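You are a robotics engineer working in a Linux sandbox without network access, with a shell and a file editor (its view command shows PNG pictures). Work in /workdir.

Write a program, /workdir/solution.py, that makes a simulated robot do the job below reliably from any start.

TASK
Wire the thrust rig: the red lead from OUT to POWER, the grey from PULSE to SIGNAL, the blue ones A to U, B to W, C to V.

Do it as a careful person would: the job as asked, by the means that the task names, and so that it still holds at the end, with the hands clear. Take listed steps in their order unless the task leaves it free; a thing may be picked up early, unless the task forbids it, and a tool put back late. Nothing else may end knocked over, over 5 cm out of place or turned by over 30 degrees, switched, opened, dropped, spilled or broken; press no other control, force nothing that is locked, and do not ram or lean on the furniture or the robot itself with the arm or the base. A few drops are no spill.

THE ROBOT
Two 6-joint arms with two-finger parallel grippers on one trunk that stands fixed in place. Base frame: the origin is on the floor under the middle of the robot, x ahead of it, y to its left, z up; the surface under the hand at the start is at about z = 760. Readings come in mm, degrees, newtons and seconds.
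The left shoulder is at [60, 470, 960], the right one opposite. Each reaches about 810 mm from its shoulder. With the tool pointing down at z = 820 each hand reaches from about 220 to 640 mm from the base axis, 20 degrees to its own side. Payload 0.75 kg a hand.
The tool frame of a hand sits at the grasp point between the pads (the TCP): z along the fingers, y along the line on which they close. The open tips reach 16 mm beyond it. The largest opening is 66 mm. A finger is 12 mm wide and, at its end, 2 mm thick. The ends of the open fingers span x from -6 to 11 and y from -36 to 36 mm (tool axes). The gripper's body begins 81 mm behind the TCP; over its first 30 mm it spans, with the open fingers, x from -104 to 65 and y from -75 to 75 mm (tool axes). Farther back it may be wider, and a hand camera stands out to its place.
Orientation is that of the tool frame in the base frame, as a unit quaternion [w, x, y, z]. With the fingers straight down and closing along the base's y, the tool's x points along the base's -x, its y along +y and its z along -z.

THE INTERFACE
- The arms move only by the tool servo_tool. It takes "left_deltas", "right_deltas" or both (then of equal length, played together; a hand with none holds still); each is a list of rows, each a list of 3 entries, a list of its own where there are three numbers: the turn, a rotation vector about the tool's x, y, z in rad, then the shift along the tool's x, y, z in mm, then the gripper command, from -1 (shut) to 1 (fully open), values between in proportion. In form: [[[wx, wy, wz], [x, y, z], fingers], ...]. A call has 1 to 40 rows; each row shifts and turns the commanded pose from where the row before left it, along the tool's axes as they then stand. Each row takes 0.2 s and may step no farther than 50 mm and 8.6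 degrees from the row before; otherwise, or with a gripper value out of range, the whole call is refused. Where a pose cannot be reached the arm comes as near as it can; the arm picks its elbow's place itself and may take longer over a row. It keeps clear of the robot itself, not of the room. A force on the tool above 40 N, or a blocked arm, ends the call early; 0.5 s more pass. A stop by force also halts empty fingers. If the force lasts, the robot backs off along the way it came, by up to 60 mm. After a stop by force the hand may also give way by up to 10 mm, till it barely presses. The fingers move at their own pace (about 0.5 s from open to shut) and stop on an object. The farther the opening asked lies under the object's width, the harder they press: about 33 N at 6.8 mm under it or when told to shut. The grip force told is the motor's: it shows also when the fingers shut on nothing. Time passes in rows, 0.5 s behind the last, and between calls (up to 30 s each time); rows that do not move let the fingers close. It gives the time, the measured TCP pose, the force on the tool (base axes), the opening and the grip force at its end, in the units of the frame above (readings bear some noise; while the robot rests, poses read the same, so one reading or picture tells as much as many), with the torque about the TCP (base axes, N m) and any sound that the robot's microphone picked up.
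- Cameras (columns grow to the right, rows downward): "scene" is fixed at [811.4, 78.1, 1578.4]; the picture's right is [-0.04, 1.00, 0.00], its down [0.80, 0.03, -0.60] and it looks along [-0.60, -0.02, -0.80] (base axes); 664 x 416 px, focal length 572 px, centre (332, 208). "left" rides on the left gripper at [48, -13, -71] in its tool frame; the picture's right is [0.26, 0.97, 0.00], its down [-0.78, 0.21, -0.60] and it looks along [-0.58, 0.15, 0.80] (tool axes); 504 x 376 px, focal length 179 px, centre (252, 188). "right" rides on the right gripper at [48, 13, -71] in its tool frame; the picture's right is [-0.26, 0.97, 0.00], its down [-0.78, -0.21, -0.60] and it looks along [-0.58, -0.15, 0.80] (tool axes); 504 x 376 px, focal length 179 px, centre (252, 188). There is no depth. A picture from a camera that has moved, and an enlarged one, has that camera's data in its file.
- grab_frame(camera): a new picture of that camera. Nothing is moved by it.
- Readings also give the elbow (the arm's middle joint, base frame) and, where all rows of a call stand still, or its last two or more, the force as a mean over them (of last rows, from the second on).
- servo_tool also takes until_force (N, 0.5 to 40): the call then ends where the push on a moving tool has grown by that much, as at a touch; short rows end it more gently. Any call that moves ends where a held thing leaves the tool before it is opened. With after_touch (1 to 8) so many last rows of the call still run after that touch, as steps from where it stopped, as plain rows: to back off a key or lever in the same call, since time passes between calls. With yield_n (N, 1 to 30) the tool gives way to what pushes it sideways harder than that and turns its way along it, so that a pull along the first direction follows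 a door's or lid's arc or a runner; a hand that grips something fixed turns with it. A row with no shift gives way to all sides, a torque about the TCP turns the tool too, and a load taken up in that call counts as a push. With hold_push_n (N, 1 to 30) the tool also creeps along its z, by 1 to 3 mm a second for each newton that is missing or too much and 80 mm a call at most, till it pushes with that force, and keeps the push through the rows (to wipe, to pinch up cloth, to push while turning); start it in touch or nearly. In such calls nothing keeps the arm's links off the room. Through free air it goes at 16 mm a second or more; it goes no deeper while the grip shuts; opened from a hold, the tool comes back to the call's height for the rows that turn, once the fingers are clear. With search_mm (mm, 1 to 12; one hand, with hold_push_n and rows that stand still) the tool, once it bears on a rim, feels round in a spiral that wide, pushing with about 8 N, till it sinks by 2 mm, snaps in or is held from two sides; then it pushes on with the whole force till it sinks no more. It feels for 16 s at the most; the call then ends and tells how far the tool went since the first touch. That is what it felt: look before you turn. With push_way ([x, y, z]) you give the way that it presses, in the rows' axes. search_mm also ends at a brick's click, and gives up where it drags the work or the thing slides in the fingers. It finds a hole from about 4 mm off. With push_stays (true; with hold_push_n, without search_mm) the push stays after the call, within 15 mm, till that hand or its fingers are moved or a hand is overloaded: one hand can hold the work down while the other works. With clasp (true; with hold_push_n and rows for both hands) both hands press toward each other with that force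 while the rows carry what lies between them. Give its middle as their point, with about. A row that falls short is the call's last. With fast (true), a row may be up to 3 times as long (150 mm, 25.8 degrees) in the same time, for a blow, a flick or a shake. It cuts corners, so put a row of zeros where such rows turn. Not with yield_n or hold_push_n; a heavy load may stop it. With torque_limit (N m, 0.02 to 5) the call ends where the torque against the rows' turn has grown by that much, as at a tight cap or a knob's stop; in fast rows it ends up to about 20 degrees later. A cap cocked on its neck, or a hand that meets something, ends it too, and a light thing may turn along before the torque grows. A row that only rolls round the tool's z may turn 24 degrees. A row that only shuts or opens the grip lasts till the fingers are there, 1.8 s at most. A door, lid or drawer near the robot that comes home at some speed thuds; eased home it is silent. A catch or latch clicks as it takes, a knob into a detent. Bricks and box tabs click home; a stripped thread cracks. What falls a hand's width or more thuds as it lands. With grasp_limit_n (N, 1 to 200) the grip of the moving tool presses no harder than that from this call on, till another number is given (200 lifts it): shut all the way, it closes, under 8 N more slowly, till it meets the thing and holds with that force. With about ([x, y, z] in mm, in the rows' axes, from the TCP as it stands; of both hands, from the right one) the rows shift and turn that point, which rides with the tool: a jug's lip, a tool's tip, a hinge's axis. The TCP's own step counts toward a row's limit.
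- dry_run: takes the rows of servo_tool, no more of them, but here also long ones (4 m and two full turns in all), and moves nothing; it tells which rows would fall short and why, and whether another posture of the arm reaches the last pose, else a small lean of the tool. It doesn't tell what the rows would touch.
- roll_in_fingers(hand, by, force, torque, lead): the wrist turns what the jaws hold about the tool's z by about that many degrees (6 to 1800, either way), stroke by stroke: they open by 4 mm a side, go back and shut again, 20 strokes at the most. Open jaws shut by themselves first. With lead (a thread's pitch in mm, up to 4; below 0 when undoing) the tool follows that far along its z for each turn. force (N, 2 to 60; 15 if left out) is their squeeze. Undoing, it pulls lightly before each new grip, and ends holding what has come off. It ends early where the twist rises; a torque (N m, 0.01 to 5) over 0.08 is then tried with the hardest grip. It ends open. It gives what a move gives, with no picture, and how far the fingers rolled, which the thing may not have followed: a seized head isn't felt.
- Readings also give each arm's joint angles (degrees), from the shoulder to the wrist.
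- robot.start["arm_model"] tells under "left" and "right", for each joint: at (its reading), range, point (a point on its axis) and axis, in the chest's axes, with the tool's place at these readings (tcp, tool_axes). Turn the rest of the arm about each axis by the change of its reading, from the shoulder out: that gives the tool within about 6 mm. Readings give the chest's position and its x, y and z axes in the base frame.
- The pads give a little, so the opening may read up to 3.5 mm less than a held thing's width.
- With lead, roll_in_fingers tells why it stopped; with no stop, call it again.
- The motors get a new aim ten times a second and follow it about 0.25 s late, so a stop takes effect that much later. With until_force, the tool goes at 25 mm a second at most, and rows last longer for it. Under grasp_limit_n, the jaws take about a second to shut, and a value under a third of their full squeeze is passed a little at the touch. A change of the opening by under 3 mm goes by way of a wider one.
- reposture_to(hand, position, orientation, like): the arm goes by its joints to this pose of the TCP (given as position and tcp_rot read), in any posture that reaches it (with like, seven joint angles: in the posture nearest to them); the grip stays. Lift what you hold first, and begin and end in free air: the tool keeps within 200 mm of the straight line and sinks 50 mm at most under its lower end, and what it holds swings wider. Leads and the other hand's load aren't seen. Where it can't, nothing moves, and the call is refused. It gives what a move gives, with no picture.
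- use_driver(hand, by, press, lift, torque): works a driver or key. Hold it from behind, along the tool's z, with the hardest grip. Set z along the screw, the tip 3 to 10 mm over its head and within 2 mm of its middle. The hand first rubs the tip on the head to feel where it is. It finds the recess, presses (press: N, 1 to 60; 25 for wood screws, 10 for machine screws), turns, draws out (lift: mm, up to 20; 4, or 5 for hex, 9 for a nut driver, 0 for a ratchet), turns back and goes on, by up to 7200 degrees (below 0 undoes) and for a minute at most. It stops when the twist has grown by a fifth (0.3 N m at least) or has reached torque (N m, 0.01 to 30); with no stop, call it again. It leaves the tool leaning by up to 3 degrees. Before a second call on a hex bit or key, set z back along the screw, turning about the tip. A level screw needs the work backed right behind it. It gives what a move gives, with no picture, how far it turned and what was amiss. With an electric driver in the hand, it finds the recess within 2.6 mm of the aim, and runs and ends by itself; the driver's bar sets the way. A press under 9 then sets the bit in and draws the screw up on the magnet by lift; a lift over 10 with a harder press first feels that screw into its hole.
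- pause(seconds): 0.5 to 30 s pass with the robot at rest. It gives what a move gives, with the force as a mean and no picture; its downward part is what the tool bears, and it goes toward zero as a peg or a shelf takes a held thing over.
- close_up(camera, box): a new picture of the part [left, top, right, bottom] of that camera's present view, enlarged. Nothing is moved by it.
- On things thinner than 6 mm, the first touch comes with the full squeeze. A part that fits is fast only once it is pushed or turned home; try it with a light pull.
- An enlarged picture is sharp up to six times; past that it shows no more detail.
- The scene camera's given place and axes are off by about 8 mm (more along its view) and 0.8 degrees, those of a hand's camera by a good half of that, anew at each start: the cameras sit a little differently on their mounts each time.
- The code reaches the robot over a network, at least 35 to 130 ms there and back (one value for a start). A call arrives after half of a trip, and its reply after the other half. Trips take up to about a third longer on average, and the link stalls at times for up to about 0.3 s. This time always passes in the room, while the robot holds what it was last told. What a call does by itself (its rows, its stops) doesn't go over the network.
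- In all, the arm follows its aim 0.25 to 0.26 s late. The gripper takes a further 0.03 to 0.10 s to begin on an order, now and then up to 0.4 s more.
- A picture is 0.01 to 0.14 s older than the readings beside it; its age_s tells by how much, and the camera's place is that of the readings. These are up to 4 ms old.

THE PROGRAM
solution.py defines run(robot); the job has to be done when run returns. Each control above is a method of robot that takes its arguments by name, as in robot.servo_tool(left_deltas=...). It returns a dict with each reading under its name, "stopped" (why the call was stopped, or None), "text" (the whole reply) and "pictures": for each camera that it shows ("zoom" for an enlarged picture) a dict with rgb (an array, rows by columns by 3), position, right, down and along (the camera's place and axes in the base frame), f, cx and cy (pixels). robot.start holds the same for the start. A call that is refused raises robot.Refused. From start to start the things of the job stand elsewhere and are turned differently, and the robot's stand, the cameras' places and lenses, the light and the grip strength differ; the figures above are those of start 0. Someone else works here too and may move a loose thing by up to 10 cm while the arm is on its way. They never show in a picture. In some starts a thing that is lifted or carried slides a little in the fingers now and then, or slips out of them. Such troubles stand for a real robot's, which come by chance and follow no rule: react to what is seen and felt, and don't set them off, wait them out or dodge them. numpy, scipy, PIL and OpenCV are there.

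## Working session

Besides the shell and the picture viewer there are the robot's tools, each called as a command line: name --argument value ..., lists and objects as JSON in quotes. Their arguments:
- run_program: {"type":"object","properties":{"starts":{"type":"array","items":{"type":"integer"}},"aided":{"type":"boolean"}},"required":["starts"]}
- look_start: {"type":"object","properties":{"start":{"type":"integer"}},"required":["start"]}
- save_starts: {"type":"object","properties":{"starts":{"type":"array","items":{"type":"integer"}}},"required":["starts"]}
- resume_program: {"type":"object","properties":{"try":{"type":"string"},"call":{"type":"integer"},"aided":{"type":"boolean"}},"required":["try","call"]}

Start 0 reads:
clock: 0.0
left_position: [328.5, 132.4, 1002.1]
left_tcp_rot: [-0.004, 0.001, 1.0, 0.005]
left_force: [0.3, 0.0, 0.3]
left_ft_torque: [-0.02, 0.01, -0.04]
left_width: 66.0
left_grip_force: 0.0
left_joint angles: [51.5, 15.1, 0.0, 81.1, 0.0, 84.5, 51.4]
left_elbow: [144.0, 364.1, 1234.1]
right_position: [281.3, -70.0, 1067.4]
right_tcp_rot: [-0.004, -0.001, 1.0, -0.005]
right_force: [-0.6, -1.0, -0.6]
right_ft_torque: [0.04, -0.03, 0.0]
right_width: 66.0
right_grip_force: 0.1
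right_joint angles: [61.0, 21.2, 0.0, 59.5, 0.1, 100.1, 60.9]
right_elbow: [138.9, -327.3, 1218.1]
chest position: [0.1, -0.0, 960.1]
chest axes: [[1.0, -0.0002, 0.0], [0.0002, 1.0, 0.0], [0.0, 0.0, 1.0]]
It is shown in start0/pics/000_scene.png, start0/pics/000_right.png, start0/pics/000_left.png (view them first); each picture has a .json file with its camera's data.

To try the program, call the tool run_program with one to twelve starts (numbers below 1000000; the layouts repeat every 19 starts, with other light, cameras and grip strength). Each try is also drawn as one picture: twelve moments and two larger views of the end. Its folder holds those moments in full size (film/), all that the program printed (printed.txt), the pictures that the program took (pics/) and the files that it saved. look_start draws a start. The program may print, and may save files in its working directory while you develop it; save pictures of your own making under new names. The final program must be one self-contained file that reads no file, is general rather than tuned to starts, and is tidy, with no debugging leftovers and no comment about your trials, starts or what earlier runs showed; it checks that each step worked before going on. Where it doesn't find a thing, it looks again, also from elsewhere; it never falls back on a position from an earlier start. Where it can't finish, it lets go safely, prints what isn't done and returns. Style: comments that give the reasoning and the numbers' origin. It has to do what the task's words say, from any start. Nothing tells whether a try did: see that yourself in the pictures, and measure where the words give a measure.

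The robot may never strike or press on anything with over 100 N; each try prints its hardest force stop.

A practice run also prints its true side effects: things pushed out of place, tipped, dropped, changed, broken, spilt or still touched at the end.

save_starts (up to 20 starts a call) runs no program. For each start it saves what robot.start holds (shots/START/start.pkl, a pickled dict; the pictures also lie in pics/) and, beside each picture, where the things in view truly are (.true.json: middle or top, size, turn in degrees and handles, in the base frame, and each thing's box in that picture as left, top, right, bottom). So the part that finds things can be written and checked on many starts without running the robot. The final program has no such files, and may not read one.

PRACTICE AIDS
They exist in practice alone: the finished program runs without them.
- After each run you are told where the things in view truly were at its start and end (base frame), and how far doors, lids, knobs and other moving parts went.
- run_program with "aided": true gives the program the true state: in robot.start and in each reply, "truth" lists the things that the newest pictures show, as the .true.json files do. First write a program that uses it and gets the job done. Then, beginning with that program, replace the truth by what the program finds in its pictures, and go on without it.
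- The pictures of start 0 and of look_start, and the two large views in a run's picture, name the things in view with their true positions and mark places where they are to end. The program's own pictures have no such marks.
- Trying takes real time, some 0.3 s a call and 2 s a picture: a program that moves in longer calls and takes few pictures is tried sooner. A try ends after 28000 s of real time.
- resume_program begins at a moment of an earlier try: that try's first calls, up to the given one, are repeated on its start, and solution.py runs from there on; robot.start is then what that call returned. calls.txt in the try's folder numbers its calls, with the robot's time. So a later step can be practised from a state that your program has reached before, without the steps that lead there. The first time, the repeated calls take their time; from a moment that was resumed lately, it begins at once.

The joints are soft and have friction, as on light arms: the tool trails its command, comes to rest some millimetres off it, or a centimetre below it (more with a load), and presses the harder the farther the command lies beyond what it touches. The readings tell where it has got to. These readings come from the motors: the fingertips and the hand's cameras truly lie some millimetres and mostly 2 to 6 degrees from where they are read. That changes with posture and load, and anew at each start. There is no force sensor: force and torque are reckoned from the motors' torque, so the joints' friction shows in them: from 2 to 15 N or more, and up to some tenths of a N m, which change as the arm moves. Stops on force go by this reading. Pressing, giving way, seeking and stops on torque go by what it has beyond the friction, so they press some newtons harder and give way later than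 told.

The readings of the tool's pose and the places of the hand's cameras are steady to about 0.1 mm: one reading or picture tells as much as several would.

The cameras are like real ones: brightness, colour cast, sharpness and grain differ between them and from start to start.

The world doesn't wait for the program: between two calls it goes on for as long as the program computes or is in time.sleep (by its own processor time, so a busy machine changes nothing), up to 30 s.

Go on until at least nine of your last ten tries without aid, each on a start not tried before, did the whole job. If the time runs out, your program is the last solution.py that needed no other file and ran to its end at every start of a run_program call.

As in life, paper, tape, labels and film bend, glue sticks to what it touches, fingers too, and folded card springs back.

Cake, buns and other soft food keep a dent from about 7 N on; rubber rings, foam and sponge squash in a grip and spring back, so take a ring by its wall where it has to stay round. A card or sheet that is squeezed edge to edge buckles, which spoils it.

```bash
cd /workdir; ls -laR . | head -50; for f in start0/pics/*.json; do echo $f; cat $f; echo; done; nproc; free -g; python3 -V
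```

```text
.:
total 16
drwxr-xr-x  4 agent agent 4096 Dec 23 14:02 .
drwxr-xr-x 22 root  root  4096 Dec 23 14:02 ..
drwxr-xr-x  2 agent agent 4096 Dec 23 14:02 pics
drwxr-xr-x  3 agent agent 4096 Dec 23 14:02 start0

./pics:
total 8
drwxr-xr-x 2 agent agent 4096 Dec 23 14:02 .
drwxr-xr-x 4 agent agent 4096 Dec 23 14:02 ..

./start0:
total 12
drwxr-xr-x 3 agent agent 4096 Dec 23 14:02 .
drwxr-xr-x 4 agent agent 4096 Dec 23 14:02 ..
drwxr-xr-x 2 agent agent 4096 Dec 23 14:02 pics

./start0/pics:
total 944
drwxr-xr-x 2 agent agent   4096 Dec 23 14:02 .
drwxr-xr-x 3 agent agent   4096 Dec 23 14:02 ..
-rw-r--r-- 1 agent agent    194 Jan  1  1970 000_left.json
-rw-r--r-- 1 agent agent 290198 Jan  1  1970 000_left.png
-rw-r--r-- 1 agent agent    196 Jan  1  1970 000_right.json
-rw-r--r-- 1 agent agent 285486 Jan  1  1970 000_right.png
-rw-r--r-- 1 agent agent    195 Jan  1  1970 000_scene.json
-rw-r--r-- 1 agent agent 368204 Jan  1  1970 000_scene.png
start0/pics/000_left.json
{"position": [280.2, 118.6, 1072.4], "right": [-0.2537, 0.9673, 0.0124], "down": [0.7799, 0.197, 0.5941], "along": [0.5721, 0.1603, -0.8043], "f": 179.4, "cx": 252.0, "cy": 188.0, "age_s": 0.04}
start0/pics/000_right.json
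{"position": [234.2, -56.9, 1137.4], "right": [0.2552, 0.9668, -0.0115], "down": [0.7795, -0.1987, 0.594], "along": [0.572, -0.1606, -0.8044], "f": 179.4, "cx": 252.0, "cy": 188.0, "age_s": 0.044}
start0/pics/000_scene.json
{"position": [811.4, 78.1, 1578.4], "right": [-0.0402, 0.9992, 0.0], "down": [0.7969, 0.0321, -0.6032], "along": [-0.6027, -0.0243, -0.7976], "f": 571.5, "cx": 332.0, "cy": 208.0, "age_s": 0.106}
2
               total        used        free      shared  buff/cache   available
Mem:               3           0           3           0           0           3
Swap:              0           0           0
Python 3.13.15
```

View /workdir/start0/pics/000_scene.png

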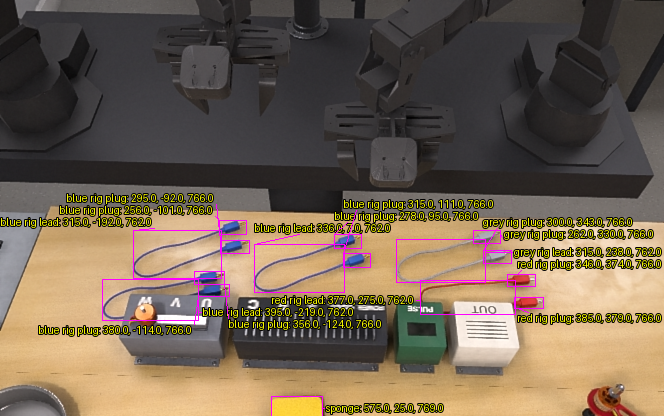

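View /workdir/start0/pics/000_right.png

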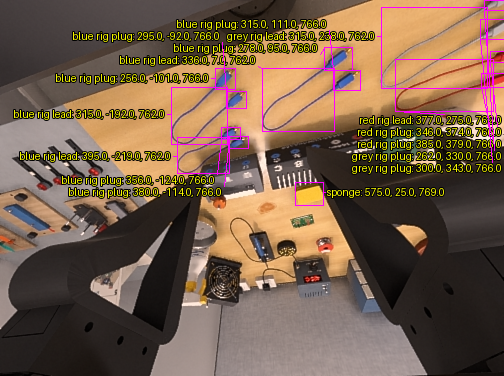

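View /workdir/start0/pics/000_left.png

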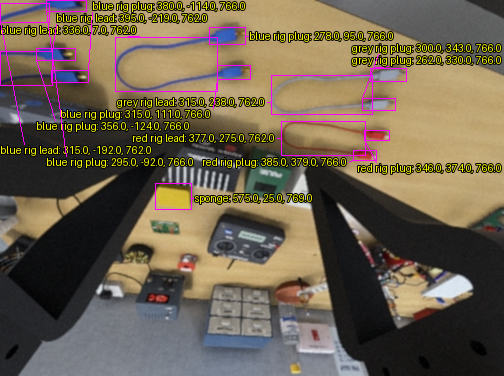

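save_starts --starts '[0,1,2,3,4,5,6,7,8,9,10,11,12,13,14,15,16,17,18]'

```text
shots/0: start.pkl, pics/000_scene.true.json, pics/000_right.true.json, pics/000_left.true.json
shots/1: start.pkl, pics/000_scene.true.json, pics/000_right.true.json, pics/000_left.true.json
shots/2: start.pkl, pics/000_scene.true.json, pics/000_right.true.json, pics/000_left.true.json
shots/3: start.pkl, pics/000_scene.true.json, pics/000_right.true.json, pics/000_left.true.json
shots/4: start.pkl, pics/000_scene.true.json, pics/000_right.true.json, pics/000_left.true.json
shots/5: start.pkl, pics/000_scene.true.json, pics/000_right.true.json, pics/000_left.true.json
shots/6: start.pkl, pics/000_scene.true.json, pics/000_right.true.json, pics/000_left.true.json
shots/7: start.pkl, pics/000_scene.true.json, pics/000_right.true.json, pics/000_left.true.json
shots/8: start.pkl, pics/000_scene.true.json, pics/000_right.true.json, pics/000_left.true.json
shots/9: start.pkl, pics/000_scene.true.json, pics/000_right.true.json, pics/000_left.true.json
shots/10: start.pkl, pics/000_scene.true.json, pics/000_right.true.json, pics/000_left.true.json
shots/11: start.pkl, pics/000_scene.true.json, pics/000_right.true.json, pics/000_left.true.json
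shots/12: start.pkl, pics/000_scene.true.json, pics/000_right.true.json, pics/000_left.true.json
shots/13: start.pkl, pics/000_scene.true.json, pics/000_right.true.json, pics/000_left.true.json
shots/14: start.pkl, pics/000_scene.true.json, pics/000_right.true.json, pics/000_left.true.json
shots/15: start.pkl, pics/000_scene.true.json, pics/000_right.true.json, pics/000_left.true.json
shots/16: start.pkl, pics/000_scene.true.json, pics/000_right.true.json, pics/000_left.true.json
shots/17: start.pkl, pics/000_scene.true.json, pics/000_right.true.json, pics/000_left.true.json
shots/18: start.pkl, pics/000_scene.true.json, pics/000_right.true.json, pics/000_left.true.json
```

```bash
cd /workdir; ls -R shots/0; cat shots/0/pics/000_scene.true.json; python3 -c "
import pickle
d=pickle.load(open('shots/0/start.pkl','rb'))
for k,v in d.items():
    if k!='pictures': print(k,v)
for k,v in d['pictures'].items(): print(k,{a:(b if a!='rgb' else b.shape) for a,b in v.items()})
"; pip list 2>/dev/null
```

```text
shots/0:
pics
start.pkl

shots/0/pics:
000_left.json
000_left.png
000_left.true.json
000_right.json
000_right.png
000_right.true.json
000_scene.json
000_scene.png
000_scene.true.json
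{"time_s": 0.0, "things": [{"name": "red rig lead", "centre": [377.0, 275.0, 762.0], "corners": [[399.0, 217.0, 762.0], [388.0, 353.0, 766.0], [348.0, 349.0, 766.0], [370.0, 211.0, 762.0]], "top_z": 766.0, "box": [420, 280, 515, 314]}, {"name": "red rig plug", "centre": [346.0, 374.0, 766.0], "size": [13.0, 13.0, 36.0], "yaw": 116.0, "tilt": 90, "foot_top_z": [760.0, 773.0], "box": [507, 274, 535, 286]}, {"name": "red rig plug", "centre": [385.0, 379.0, 766.0], "size": [13.0, 13.0, 36.0], "yaw": 84.0, "tilt": 90, "foot_top_z": [760.0, 773.0], "box": [514, 297, 543, 308]}, {"name": "grey rig lead", "centre": [315.0, 238.0, 762.0], "corners": [[350.0, 186.0, 762.0], [309.0, 317.0, 766.0], [271.0, 304.0, 766.0], [326.0, 174.0, 762.0]], "top_z": 766.0, "box": [396, 239, 485, 282]}, {"name": "grey rig plug", "centre": [262.0, 330.0, 766.0], "size": [13.0, 13.0, 40.0], "yaw": 94.0, "tilt": 90, "foot_top_z": [760.0, 773.0], "box": [473, 230, 500, 243]}, {"name": "grey rig plug", "centre": [300.0, 343.0, 766.0], "size": [13.0, 13.0, 40.0], "yaw": 121.0, "tilt": 90, "foot_top_z": [760.0, 773.0], "box": [483, 250, 511, 263]}, {"name": "blue rig lead", "centre": [336.0, 7.0, 762.0], "corners": [[373.0, -46.0, 762.0], [325.0, 86.0, 766.0], [288.0, 71.0, 766.0], [352.0, -55.0, 762.0]], "top_z": 766.0, "box": [254, 244, 344, 292]}, {"name": "blue rig plug", "centre": [278.0, 95.0, 766.0], "size": [13.0, 13.0, 38.0], "yaw": 97.0, "tilt": 90, "foot_top_z": [760.0, 773.0], "box": [334, 234, 361, 248]}, {"name": "blue rig plug", "centre": [315.0, 111.0, 766.0], "size": [13.0, 13.0, 38.0], "yaw": 125.0, "tilt": 90, "foot_top_z": [760.0, 773.0], "box": [343, 253, 370, 267]}, {"name": "blue rig lead", "centre": [395.0, -219.0, 762.0], "corners": [[428.0, -274.0, 762.0], [386.0, -140.0, 766.0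], [362.0, -150.0, 766.0], [406.0, -283.0, 762.0]], "top_z": 766.0, "box": [102, 279, 198, 320]}, {"name": "blue rig plug", "centre": [356.0, -124.0, 766.0], "size": [13.0, 13.0, 38.0], "yaw": 82.0, "tilt": 90, "foot_top_z": [760.0, 773.0], "box": [194, 271, 224, 284]}, {"name": "blue rig plug", "centre": [380.0, -114.0, 766.0], "size": [13.0, 13.0, 38.0], "yaw": 126.0, "tilt": 90, "foot_top_z": [760.0, 773.0], "box": [198, 284, 229, 296]}, {"name": "blue rig lead", "centre": [315.0, -192.0, 762.0], "corners": [[355.0, -240.0, 762.0], [304.0, -117.0, 766.0], [267.0, -125.0, 766.0], [329.0, -254.0, 762.0]], "top_z": 766.0, "box": [133, 230, 221, 278]}, {"name": "blue rig plug", "centre": [256.0, -101.0, 766.0], "size": [13.0, 13.0, 38.0], "yaw": 105.0, "tilt": 90, "foot_top_z": [760.0, 773.0], "box": [219, 220, 246, 234]}, {"name": "blue rig plug", "centre": [295.0, -92.0, 766.0], "size": [13.0, 13.0, 38.0], "yaw": -155.0, "tilt": 90, "foot_top_z": [760.0, 773.0], "box": [220, 240, 249, 253]}, {"name": "sponge", "centre": [575.0, 25.0, 769.0], "corners": [[602.0, -6.0, 767.0], [598.0, 59.0, 767.0], [548.0, 55.0, 776.0], [552.0, -9.0, 767.0]], "top_z": 778.0, "box": [271, 396, 322, 416]}]}stopped None
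text clock: 0.0
left_position: [328.5, 132.4, 1002.1]
left_tcp_rot: [-0.004, 0.001, 1.0, 0.005]
left_force: [0.3, 0.0, 0.3]
left_ft_torque: [-0.02, 0.01, -0.04]
left_width: 66.0
left_grip_force: 0.0
left_joint angles: [51.5, 15.1, 0.0, 81.1, 0.0, 84.5, 51.4]
left_elbow: [144.0, 364.1, 1234.1]
right_position: [281.3, -70.0, 1067.4]
right_tcp_rot: [-0.004, -0.001, 1.0, -0.005]
right_force: [-0.6, -1.0, -0.6]
right_ft_torque: [0.04, -0.03, 0.0]
right_width: 66.0
right_grip_force: 0.1
right_joint angles: [61.0, 21.2, 0.0, 59.5, 0.1, 100.1, 60.9]
right_elbow: [138.9, -327.3, 1218.1]
chest position: [0.1, -0.0, 960.1]
chest axes: [[1.0, -0.0002, 0.0], [0.0002, 1.0, 0.0], [0.0, 0.0, 1.0]]
clock 0.0
left_position [328.5, 132.4, 1002.1]
left_tcp_rot [-0.004, 0.001, 1.0, 0.005]
left_force [0.3, 0.0, 0.3]
left_ft_torque [-0.02, 0.01, -0.04]
left_width 66.0
left_grip_force 0.0
left_joint angles [51.5, 15.1, 0.0, 81.1, 0.0, 84.5, 51.4]
left_elbow [144.0, 364.1, 1234.1]
right_position [281.3, -70.0, 1067.4]
right_tcp_rot [-0.004, -0.001, 1.0, -0.005]
right_force [-0.6, -1.0, -0.6]
right_ft_torque [0.04, -0.03, 0.0]
right_width 66.0
right_grip_force 0.1
right_joint angles [61.0, 21.2, 0.0, 59.5, 0.1, 100.1, 60.9]
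right_elbow [138.9, -327.3, 1218.1]
chest position [0.1, -0.0, 960.1]
chest axes [[1.0, -0.0002, 0.0], [0.0002, 1.0, 0.0], [0.0, 0.0, 1.0]]
arm_model {'left': {'at': [51.52, 15.07, 0.0, 81.14, -0.03, 84.51, 51.39], 'range': [[-175.0, 175.0], [-104.0, 70.0], [0.0, 0.0], [2.0, 178.0], [-175.0, 175.0], [-105.0, 126.0], [-175.0, 175.0]], 'point': [[60.0, 470.0, -48.0], [60.0, 470.0, 0.0], [60.0, 470.0, 0.0], [144.3, 363.9, 274.2], [268.0, 208.3, 252.6], [329.9, 130.5, 241.8], [329.1, 131.5, 137.0]], 'axis': [[0.0, 0.0, -1.0], [0.7828, 0.6223, 0.0], [0.0, 0.0, 0.0], [0.7828, 0.6223, 0.0], [-0.6186, 0.7782, 0.1081], [0.7828, 0.6222, 0.0005], [0.0074, -0.0101, 0.9999]], 'slides': [False, False, False, False, False, False, False], 'tcp': [328.5, 132.5, 42.0], 'tool_axes': [[-1.0, 0.0015, 0.0067], [0.0015, 0.9999, 0.0101], [-0.0066, 0.0101, -0.9999]]}, 'right': {'at': [61.04, 21.17, 0.0, 59.46, 0.07, 100.13, 60.92], 'range': [[-175.0, 175.0], [-104.0, 70.0], [0.0, 0.0], [2.0, 178.0], [-175.0, 175.0], [-105.0, 126.0], [-175.0, 175.0]], 'point': [[60.0, -470.0, -48.1], [60.0, -470.0, 0.0], [60.0, -470.0, 0.0], [139.4, -326.6, 258.2], [234.9, -154.0, 290.8], [282.7, -67.6, 307.0], [281.9, -68.8, 202.3]], 'axis': [[0.0, 0.0, 1.0], [-0.8749, 0.4843, 0.0], [0.0, 0.0, 0.0], [-0.8749, 0.4843, 0.0], [0.4778, 0.8633, 0.1627], [-0.875, 0.4841, 0.0012], [-0.0075, -0.0111, -0.9999]], 'slides': [False, False, False, False, False, False, False], 'tcp': [281.3, -69.8, 107.3], 'tool_axes': [[-1.0, -0.0013, 0.0067], [-0.0014, 0.9999, -0.011], [-0.0067, -0.0111, -0.9999]]}}
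scene {'position': array([ 811.4,   78.1, 1578.4]), 'right': array([-0.0402,  0.9992,  0.    ]), 'down': array([ 0.7969,  0.0321, -0.6032]), 'along': array([-0.6027, -0.0243, -0.7976]), 'f': 571.5, 'cx': 332.0, 'cy': 208.0, 'age_s': 0.106, 'rgb': (416, 664, 3)}
right {'position': array([ 234.2,  -56.9, 1137.4]), 'right': array([ 0.2552,  0.9668, -0.0115]), 'down': array([ 0.7795, -0.1987,  0.594 ]), 'along': array([ 0.572 , -0.1606, -0.8044]), 'f': 179.4, 'cx': 252.0, 'cy': 188.0, 'age_s': 0.044, 'rgb': (376, 504, 3)}
left {'position': array([ 280.2,  118.6, 1072.4]), 'right': array([-0.2537,  0.9673,  0.0124]), 'down': array([0.7799, 0.197 , 0.5941]), 'along': array([ 0.5721,  0.1603, -0.8043]), 'f': 179.4, 'cx': 252.0, 'cy': 188.0, 'age_s': 0.04, 'rgb': (376, 504, 3)}
```

```bash
cd /workdir; mkdir -p v; python3 -c "
import pickle,numpy as np
from PIL import Image
ims=[pickle.load(open(f'shots/{i}/start.pkl','rb'))['pictures']['scene']['rgb'] for i in range(19)]
ims.append(ims[0]*0)
for j in range(0,18,6):
    Image.fromarray(np.vstack([np.hstack(ims[j+k:j+k+2]) for k in (0,2,4)])).save(f'v/sc{j}.png')
"
```

```text
(no output)
```

View /workdir/v/sc0.png

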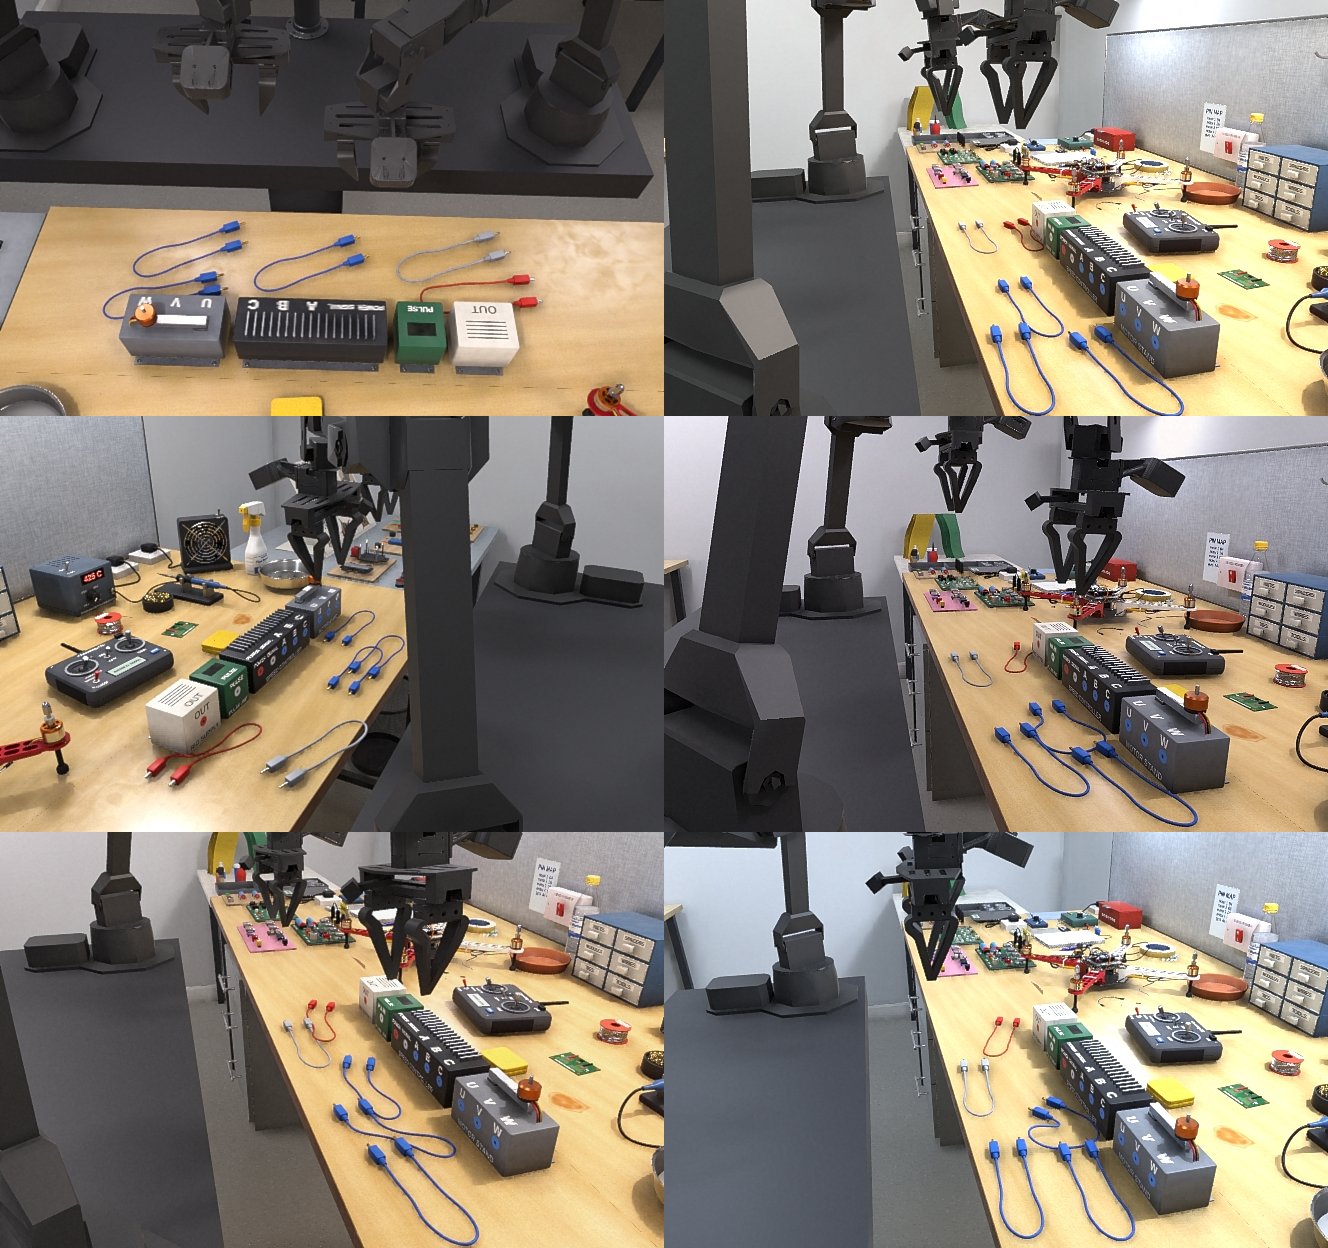

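View /workdir/v/sc6.png

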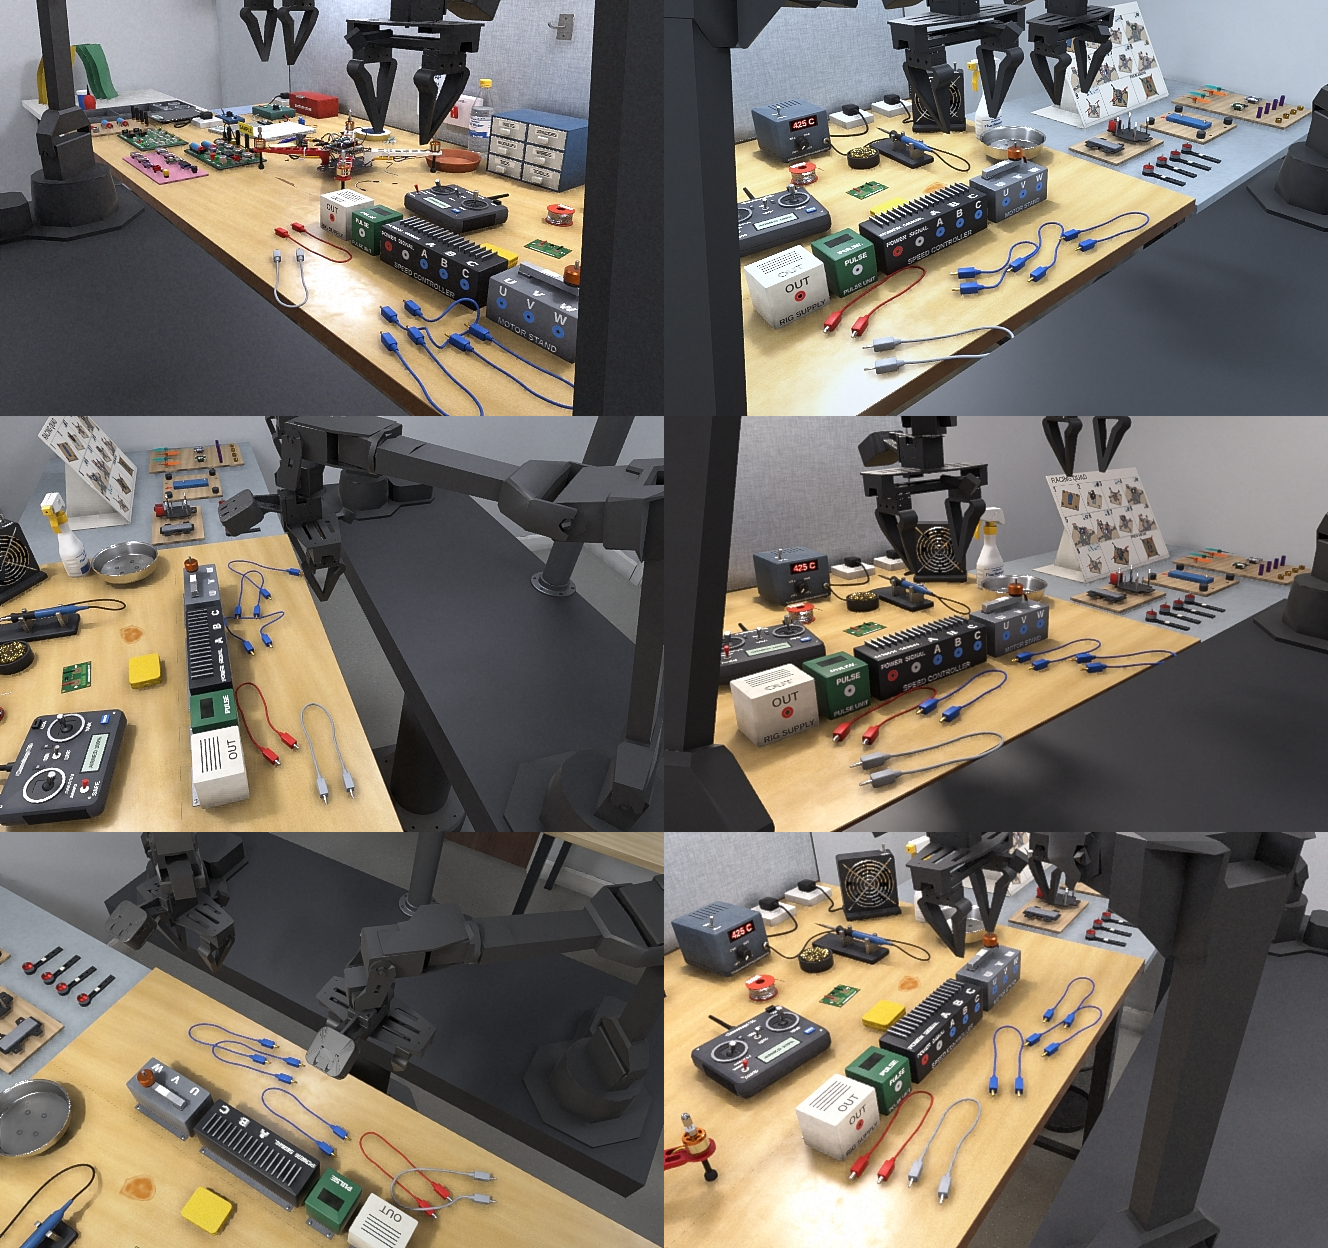

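View /workdir/v/sc12.png

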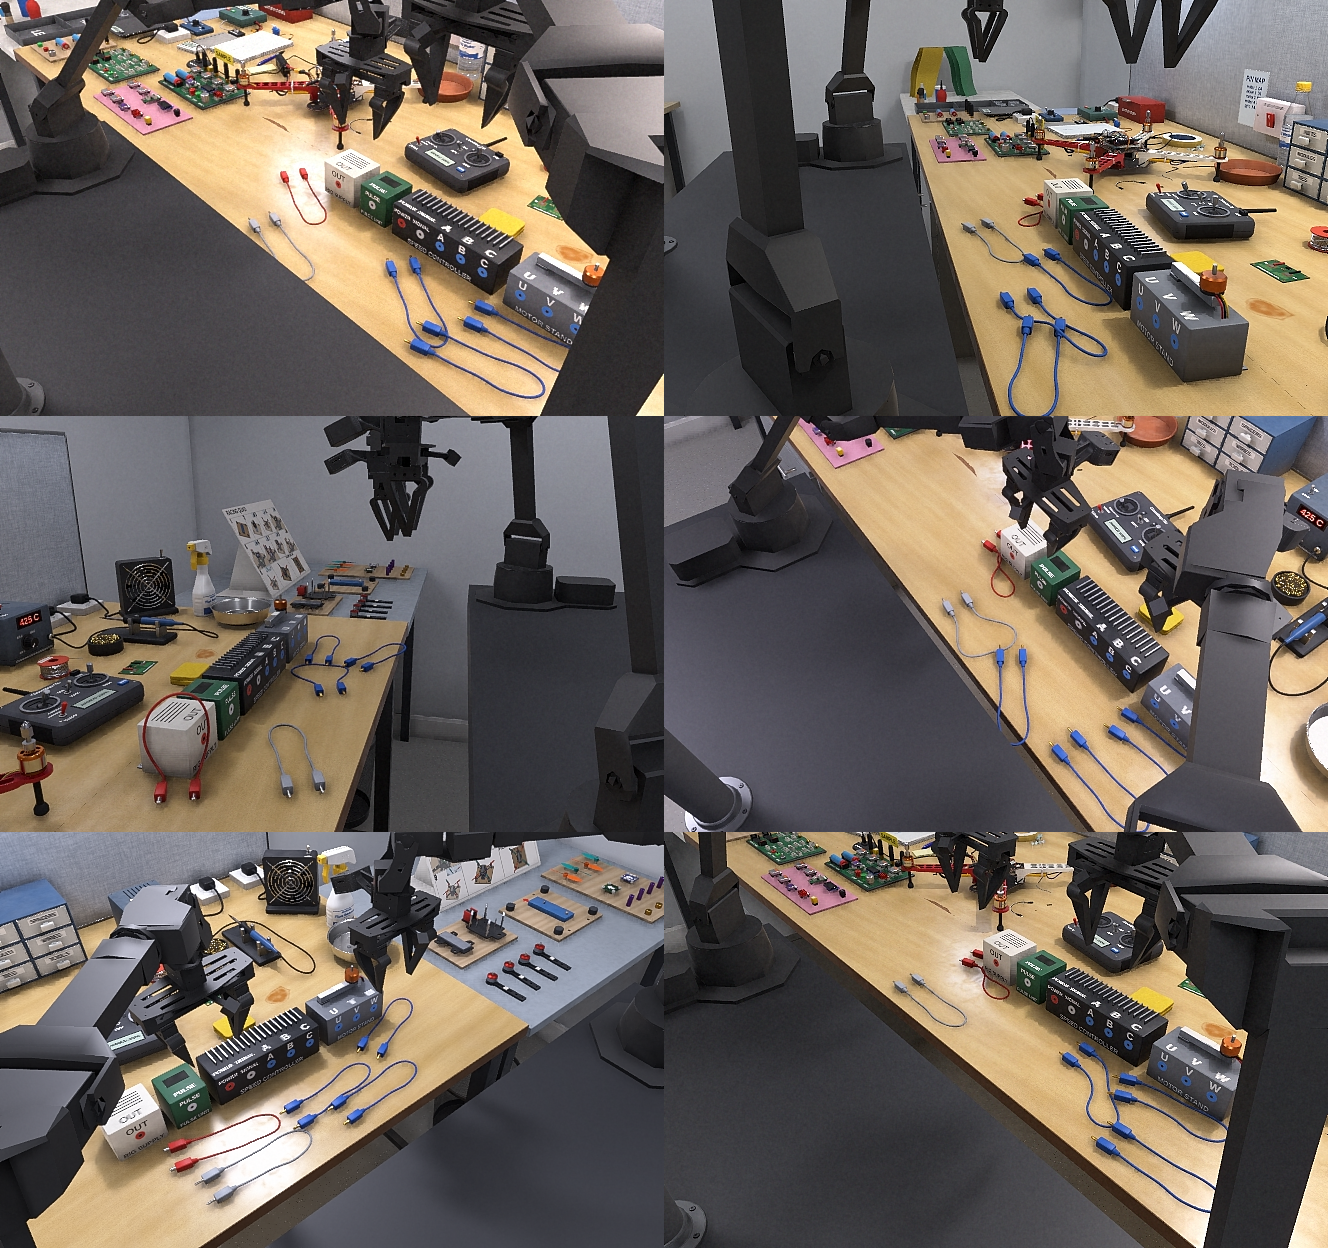

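```bash
cd /workdir; python3 -c "
import json,pickle
names=set()
for i in range(19):
    T={}
    for c in ['scene','left','right']:
        for t in json.load(open(f'shots/{i}/pics/000_{c}.true.json'))['things']:
            T[(t['name'],tuple(t.get('centre',t.get('top',[0]))))]=t; names.add(t['name'])
    d=pickle.load(open(f'shots/{i}/start.pkl','rb'))
    print(i,d['left_position'],d['right_position'],d['chest position'],d['pictures']['scene']['position'],d['pictures']['scene']['f'],d['pictures']['left']['f'],d['pictures']['right']['f'], d['arm_model']['left']['point'][1])
    print('   ',[(k[0][0],)+tuple(int(x) for x in k[1]) for k in T if 'plug' in k[0]])
print(names)
"
python3 -c "
import json
for t in json.load(open('/workdir/shots/7/pics/000_scene.true.json'))['things']:
    if 'rig plug' not in t['name'] and 'lead' not in t['name']: print(t)
"; python3 -c "
import cv2,scipy,numpy;print(cv2.__version__,scipy.__version__,numpy.__version__)
import pkgutil;print([m.name for m in pkgutil.iter_modules() if 'site-packages' in str(m.module_finder)])"; which gcc g++ cc
```

```text
0 [328.5, 132.4, 1002.1] [281.3, -70.0, 1067.4] [0.1, -0.0, 960.1] [ 811.4   78.1 1578.4] 571.5 179.4 179.4 [60.0, 470.0, 0.0]
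    [('r', 346, 374, 766), ('r', 385, 379, 766), ('g', 262, 330, 766), ('g', 300, 343, 766), ('b', 278, 95, 766), ('b', 315, 111, 766), ('b', 356, -124, 766), ('b', 380, -114, 766), ('b', 256, -101, 766), ('b', 295, -92, 766)]
1 [269.0, 109.1, 1061.7] [310.6, -170.6, 1072.7] [0.1, 0.1, 959.8] [ 159.3 -747.1 1124.1] 516.9 179.4 179.4 [60.0, 470.0, 0.0]
    [('r', 429, 325, 766), ('r', 466, 340, 766), ('g', 327, 351, 766), ('g', 367, 353, 766), ('b', 342, 20, 766), ('b', 382, 23, 766), ('b', 398, -171, 766), ('b', 438, -164, 766), ('b', 297, -127, 766), ('b', 337, -129, 766)]
2 [339.9, 99.6, 1023.1] [362.5, -208.6, 1029.5] [0.2, 0.0, 960.0] [  26.5  746.  1273.2] 533.6 179.4 179.4 [60.0, 470.0, 0.0]
    [('r', 449, 323, 766), ('r', 489, 325, 766), ('g', 308, 262, 766), ('g', 345, 248, 766), ('b', 319, 15, 766), ('b', 359, 15, 766), ('b', 402, -144, 766), ('b', 442, -145, 766), ('b', 306, -49, 766), ('b', 346, -52, 766)]
3 [279.3, 79.5, 1083.0] [377.9, -179.9, 1002.0] [-0.0, -0.2, 960.1] [ 147.  -750.  1096.3] 529.4 179.4 179.4 [60.0, 470.0, 0.0]
    [('r', 451, 331, 766), ('r', 490, 320, 766), ('g', 302, 283, 766), ('g', 342, 285, 766), ('b', 384, -12, 766), ('b', 424, -9, 766), ('b', 397, -169, 766), ('b', 435, -160, 766), ('b', 311, -90, 766), ('b', 351, -82, 766)]
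4 [338.9, 104.8, 1002.0] [382.2, -299.5, 1033.4] [0.1, -0.0, 960.0] [ 163.6 -767.3 1213.7] 545.5 179.4 179.4 [60.0, 470.0, 0.0]
    [('r', 433, 265, 766), ('r', 466, 243, 766), ('g', 357, 177, 766), ('g', 397, 177, 766), ('b', 426, 6, 766), ('b', 462, -12, 766), ('b', 367, -136, 766), ('b', 406, -131, 766), ('b', 383, -240, 766), ('b', 422, -234, 766)]
5 [320.0, 151.1, 1068.3] [277.2, -86.4, 1066.6] [0.0, 0.1, 959.9] [ 211.2 -663.5 1238.9] 527.5 179.4 179.4 [60.0, 470.0, 0.0]
    [('r', 469, 411, 766), ('r', 505, 393, 766), ('g', 353, 219, 766), ('g', 393, 214, 766), ('b', 441, 26, 766), ('b', 472, 50, 766), ('b', 448, -78, 766), ('b', 488, -80, 766), ('b', 351, -48, 766), ('b', 391, -53, 766)]
6 [302.9, 184.6, 1120.5] [267.2, -113.5, 1077.6] [0.0, 0.1, 960.0] [-137.7 -547.6 1199.4] 571.5 179.4 179.4 [60.0, 470.0, 0.0]
    [('r', 388, 343, 766), ('r', 428, 346, 766), ('g', 331, 261, 766), ('g', 366, 240, 766), ('b', 358, 1, 766), ('b', 397, -7, 766), ('b', 385, -106, 766), ('b', 425, -106, 766), ('b', 313, -50, 766), ('b', 351, -61, 766)]
7 [273.5, 97.4, 1069.0] [324.2, -142.4, 1036.6] [-0.0, 0.1, 959.9] [-179.   494.1 1256.9] 571.5 179.4 179.4 [60.0, 470.0, 0.0]
    [('r', 389, 199, 766), ('r', 423, 220, 766), ('g', 309, 219, 766), ('g', 343, 198, 766), ('b', 357, 39, 766), ('b', 389, 15, 766), ('b', 306, -59, 766), ('b', 345, -55, 766), ('b', 307, -178, 766), ('b', 346, -185, 766)]
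8 [332.2, 122.5, 1026.7] [316.3, -159.6, 1093.0] [-0.1, 0.0, 960.0] [ 446.8  669.  1407.4] 472.2 179.4 179.4 [60.0, 470.0, 0.0]
    [('r', 393, 199, 766), ('r', 427, 221, 766), ('g', 324, 298, 766), ('g', 364, 298, 766), ('b', 391, -49, 766), ('b', 429, -37, 766), ('b', 400, -146, 766), ('b', 439, -155, 766), ('b', 284, -279, 766), ('b', 368, -206, 767)]
9 [341.8, 92.1, 1001.2] [315.9, -160.9, 1095.3] [-0.0, -0.1, 960.0] [-202.9  518.4 1164. ] 571.5 179.4 179.4 [60.0, 470.0, 0.0]
    [('r', 388, 168, 766), ('r', 421, 190, 766), ('g', 304, 211, 766), ('g', 343, 200, 766), ('b', 362, 59, 766), ('b', 401, 68, 766), ('b', 390, -154, 766), ('b', 430, -157, 766), ('b', 323, -210, 766), ('b', 359, -229, 766)]
10 [315.6, 161.5, 1039.9] [323.6, -143.7, 1059.3] [-0.0, -0.0, 960.1] [ 682.8  330.2 1631. ] 519.7 179.4 179.4 [60.0, 470.0, 0.0]
    [('r', 335, 341, 766), ('r', 374, 332, 766), ('g', 270, 389, 766), ('g', 307, 405, 766), ('b', 337, 140, 766), ('b', 377, 136, 766), ('b', 259, -17, 766), ('b', 298, -9, 766), ('b', 251, -86, 766), ('b', 290, -77, 766)]
11 [346.8, 234.8, 1070.7] [351.1, -45.1, 1026.3] [-0.2, -0.2, 960.0] [  53.5  748.2 1349.8] 571.5 179.4 179.4 [60.0, 470.0, 0.0]
    [('r', 407, 369, 766), ('r', 442, 380, 766), ('g', 323, 358, 766), ('g', 371, 354, 766), ('b', 324, 135, 766), ('b', 360, 152, 766), ('b', 321, 26, 766), ('b', 359, 16, 766), ('b', 324, -68, 767), ('b', 364, -66, 766)]
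12 [353.8, 17.2, 999.9] [279.2, -218.4, 1131.1] [0.0, -0.1, 960.0] [-198.4 -541.1 1392.7] 571.5 179.4 179.4 [60.0, 470.0, 0.0]
    [('r', 390, 265, 766), ('r', 426, 249, 766), ('g', 249, 175, 766), ('g', 289, 166, 766), ('b', 350, -68, 766), ('b', 384, -88, 766), ('b', 346, -230, 766), ('b', 385, -221, 766), ('b', 256, -207, 766), ('b', 295, -196, 766)]
13 [280.0, 78.3, 1079.1] [372.1, -289.3, 1104.9] [0.0, -0.1, 960.1] [ 131.  -788.  1136.8] 571.5 179.4 179.4 [60.0, 470.0, 0.0]
    [('r', 409, 292, 766), ('r', 443, 313, 766), ('g', 263, 174, 766), ('g', 300, 189, 766), ('b', 337, 12, 766), ('b', 375, 26, 766), ('b', 273, -110, 766), ('b', 312, -105, 766), ('b', 287, -179, 766), ('b', 325, -193, 766)]
14 [279.1, 80.9, 1069.4] [327.2, -134.5, 1032.1] [-0.0, -0.0, 960.0] [ 207.2  824.8 1144.6] 540.3 179.4 179.4 [60.0, 470.0, 0.0]
    [('r', 498, 307, 766), ('r', 535, 322, 766), ('g', 356, 257, 766), ('g', 392, 275, 766), ('b', 389, -26, 766), ('b', 425, -9, 766), ('b', 444, -152, 766), ('b', 484, -149, 766), ('b', 367, -134, 766), ('b', 404, -151, 766)]
15 [352.8, 34.0, 1019.2] [333.0, -253.4, 1097.1] [-0.0, 0.1, 960.0] [ -39.7 -417.3 1599.2] 564.8 179.4 179.4 [60.0, 470.0, 0.0]
    [('r', 413, 260, 767), ('r', 452, 269, 766), ('g', 260, 174, 766), ('g', 300, 170, 766), ('b', 281, 26, 766), ('b', 314, 4, 766), ('b', 347, -201, 766), ('b', 385, -190, 766), ('b', 250, -176, 766), ('b', 290, -174, 766)]
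16 [375.4, 184.0, 1002.3] [336.8, -108.0, 1001.4] [-0.1, -0.1, 960.2] [-135.7  374.1 1498.8] 556.1 179.4 179.4 [60.0, 470.0, 0.0]
    [('r', 400, 257, 766), ('r', 439, 248, 766), ('g', 317, 239, 766), ('g', 357, 237, 766), ('b', 349, 62, 766), ('b', 389, 62, 766), ('b', 390, -149, 766), ('b', 426, -131, 766), ('b', 306, -7, 766), ('b', 346, -5, 766)]
17 [329.8, 129.8, 1024.8] [327.5, -135.9, 1056.4] [-0.1, -0.1, 960.0] [-161.7 -492.  1398.1] 571.5 179.4 179.4 [60.0, 470.0, 0.0]
    [('r', 456, 313, 767), ('r', 494, 324, 766), ('g', 303, 331, 766), ('g', 343, 331, 766), ('b', 398, -30, 766), ('b', 438, -31, 766), ('b', 395, -142, 766), ('b', 430, -124, 766), ('b', 302, -189, 766), ('b', 342, -185, 766)]
18 [326.1, 138.2, 1001.8] [323.0, -144.6, 1003.2] [0.2, -0.1, 959.9] [ 400.4  706.6 1437.8] 457.7 179.4 179.4 [60.0, 470.0, 0.0]
    [('r', 406, 343, 766), ('r', 446, 343, 766), ('g', 305, 290, 766), ('g', 345, 288, 766), ('b', 379, -17, 766), ('b', 417, -5, 766), ('b', 396, -179, 766), ('b', 433, -195, 766), ('b', 313, -114, 766), ('b', 353, -114, 766)]
{'blue rig lead', 'red rig plug', 'fourth propeller nut', 'transmitter bind button', 'blue rig plug', 'grey rig lead', 'grey rig plug', 'sponge', 'red rig lead'}
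{'name': 'sponge', 'centre': [625.0, -25.0, 769.0], 'corners': [[652.0, -56.0, 767.0], [648.0, 9.0, 767.0], [598.0, 5.0, 776.0], [602.0, -59.0, 767.0]], 'top_z': 778.0, 'box': [206, 197, 245, 218]}
4.12.0 1.16.1 2.3.5
['OpenGL', 'PIL', 'absl', 'etils', 'fsspec', 'glfw', 'importlib_resources', 'mujoco', 'numpy', 'scipy', 'typing_extensions', 'zipp']which: no gcc in (/usr/local/sbin:/usr/local/bin:/usr/sbin:/usr/bin:/sbin:/bin)
which: no g++ in (/usr/local/sbin:/usr/local/bin:/usr/sbin:/usr/bin:/sbin:/bin)
which: no cc in (/usr/local/sbin:/usr/local/bin:/usr/sbin:/usr/bin:/sbin:/bin)
```

look_start --start 7

```text
clock: 0.0
left_position: [273.5, 97.4, 1069.0]
left_tcp_rot: [-0.003, 0.001, 1.0, 0.005]
left_force: [0.0, 0.7, 0.0]
left_ft_torque: [0.01, 0.01, 0.01]
left_width: 66.0
left_grip_force: 0.1
left_joint angles: [60.2, 14.7, 0.0, 68.9, 0.0, 97.1, 60.1]
left_elbow: [126.9, 354.2, 1234.9]
right_position: [324.2, -142.4, 1036.6]
right_tcp_rot: [-0.004, -0.001, 1.0, -0.004]
right_force: [-0.3, 0.1, -0.2]
right_ft_torque: [-0.02, 0.0, 0.03]
right_width: 66.0
right_grip_force: 0.1
right_joint angles: [51.1, 12.5, 0.0, 78.2, 0.1, 90.0, 50.9]
right_elbow: [137.1, -374.0, 1240.2]
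chest position: [-0.0, 0.1, 959.9]
chest axes: [[1.0, -0.0002, 0.0], [0.0002, 1.0, 0.0], [0.0, 0.0, 1.0]]
pictures: runs/002_start7/pics/000_scene.png, runs/002_start7/pics/000_right.png, runs/002_start7/pics/000_left.png
```

View /workdir/runs/002_start7/pics/000_scene.png

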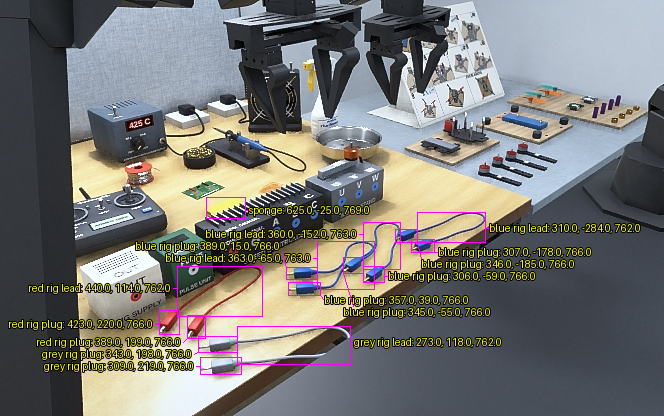

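```bash
cd /workdir; cat > base.py <<'EOF'
import numpy as np, cv2, pickle, time
from scipy.spatial.transform import Rotation as Rot
def qR(q): return Rot.from_quat([q[1],q[2],q[3],q[0]]).as_matrix()
DOWN=np.diag([-1.,1,-1])
def ori(yaw=0,pitch=0):
    return Rot.from_euler('z',yaw,degrees=True).as_matrix()@Rot.from_euler('y',-pitch,degrees=True).as_matrix()@DOWN
class Arm:
    def __init__(s,robot,side):
        s.r=robot;s.side=side;s.take(robot.start);s.cp=s.p.copy();s.cR=s.R.copy();s.g=s.w/33-1
    def take(s,o):
        s.o=o;s.p=np.array(o[s.side+'_position']);s.R=qR(o[s.side+'_tcp_rot']);s.w=o[s.side+'_width'];s.f=np.array(o[s.side+'_force'])
    def go(s,p=None,R=None,g=None,step=30,hold=0,**kw):
        p=s.cp if p is None else np.array(p,float);R=s.cR if R is None else R
        if g is not None:s.g=g/33-1
        w=Rot.from_matrix(s.cR.T@R).as_rotvec()
        n=int(max(1,np.ceil(np.linalg.norm(p-s.cp)/step),np.ceil(np.linalg.norm(w)/0.13)))
        rows=[];Rk=s.cR
        for i in range(n):
            rows.append([(w/n).tolist(),(Rk.T@(p-s.cp)/n).tolist(),float(np.clip(s.g,-1,1))]);Rk=Rk@Rot.from_rotvec(w/n).as_matrix()
        rows+=[[[0,0,0],[0,0,0],rows[-1][2]]]*hold
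        o=s.r.servo_tool(**{s.side+'_deltas':rows},**kw);s.take(o);s.cp=p;s.cR=R
        print(s.side,'t',o['clock'],'cmd',p.round(1),'err',(s.p-p).round(1),np.degrees(Rot.from_matrix(s.R@R.T).as_rotvec()).round(1),'F',s.f,'w',s.w,o['stopped'],list(o.get('pictures',{})))
        return o
EOF
cat base.py > solution.py; cat >> solution.py <<'EOF'
def run(robot):
    L=Arm(robot,'left');R=Arm(robot,'right')
    t=time.time()
    o=L.go([330,200,880],ori(0,0));print(o['text']);print(time.time()-t)
    o=L.go();o=L.go()
    o=robot.grab_frame(camera='left');print(o['text'],o.keys());print(time.time()-t)
    L.go([370,200,830],ori(0,20))
    robot.grab_frame(camera='left')
    o=robot.close_up(camera='left',box=[168,100,336,226]);print(o['text']);print({k:(v if k!='rgb' else v.shape) for k,v in o['pictures']['zoom'].items()})
    o=robot.close_up(camera='left',box=[0,0,504,376]);print({k:(v if k!='rgb' else v.shape) for k,v in o['pictures']['zoom'].items()})
    o=robot.close_up(camera='left',box=[100,100,400,200]);print({k:(v if k!='rgb' else v.shape) for k,v in o['pictures']['zoom'].items()})
    o=robot.close_up(camera='left',box=[200,100,300,200]);print({k:(v if k!='rgb' else v.shape) for k,v in o['pictures']['zoom'].items()})
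    L.go([370,50,830],ori(0,20))
    robot.grab_frame(camera='left')
    o=robot.close_up(camera='left',box=[168,100,336,226])
    L.go([326,210,830],ori(90,0))
    robot.grab_frame(camera='left')
    o=robot.close_up(camera='left',box=[168,80,336,206])
    L.go([326,210,800],ori(90,0),g=25)
    robot.grab_frame(camera='left')
    o=robot.close_up(camera='left',box=[168,100,336,226])
    L.go([326,210,850],ori(90,0),g=0,hold=3)
    robot.grab_frame(camera='left')
    o=robot.close_up(camera='left',box=[168,120,336,246])
    o=robot.close_up(camera='scene',box=[140,290,250,380])
    o=robot.close_up(camera='scene',box=[280,230,390,300])
    o=robot.close_up(camera='scene',box=[210,190,330,270])
    print(time.time()-t)
EOF
```

```text
(no output)
```

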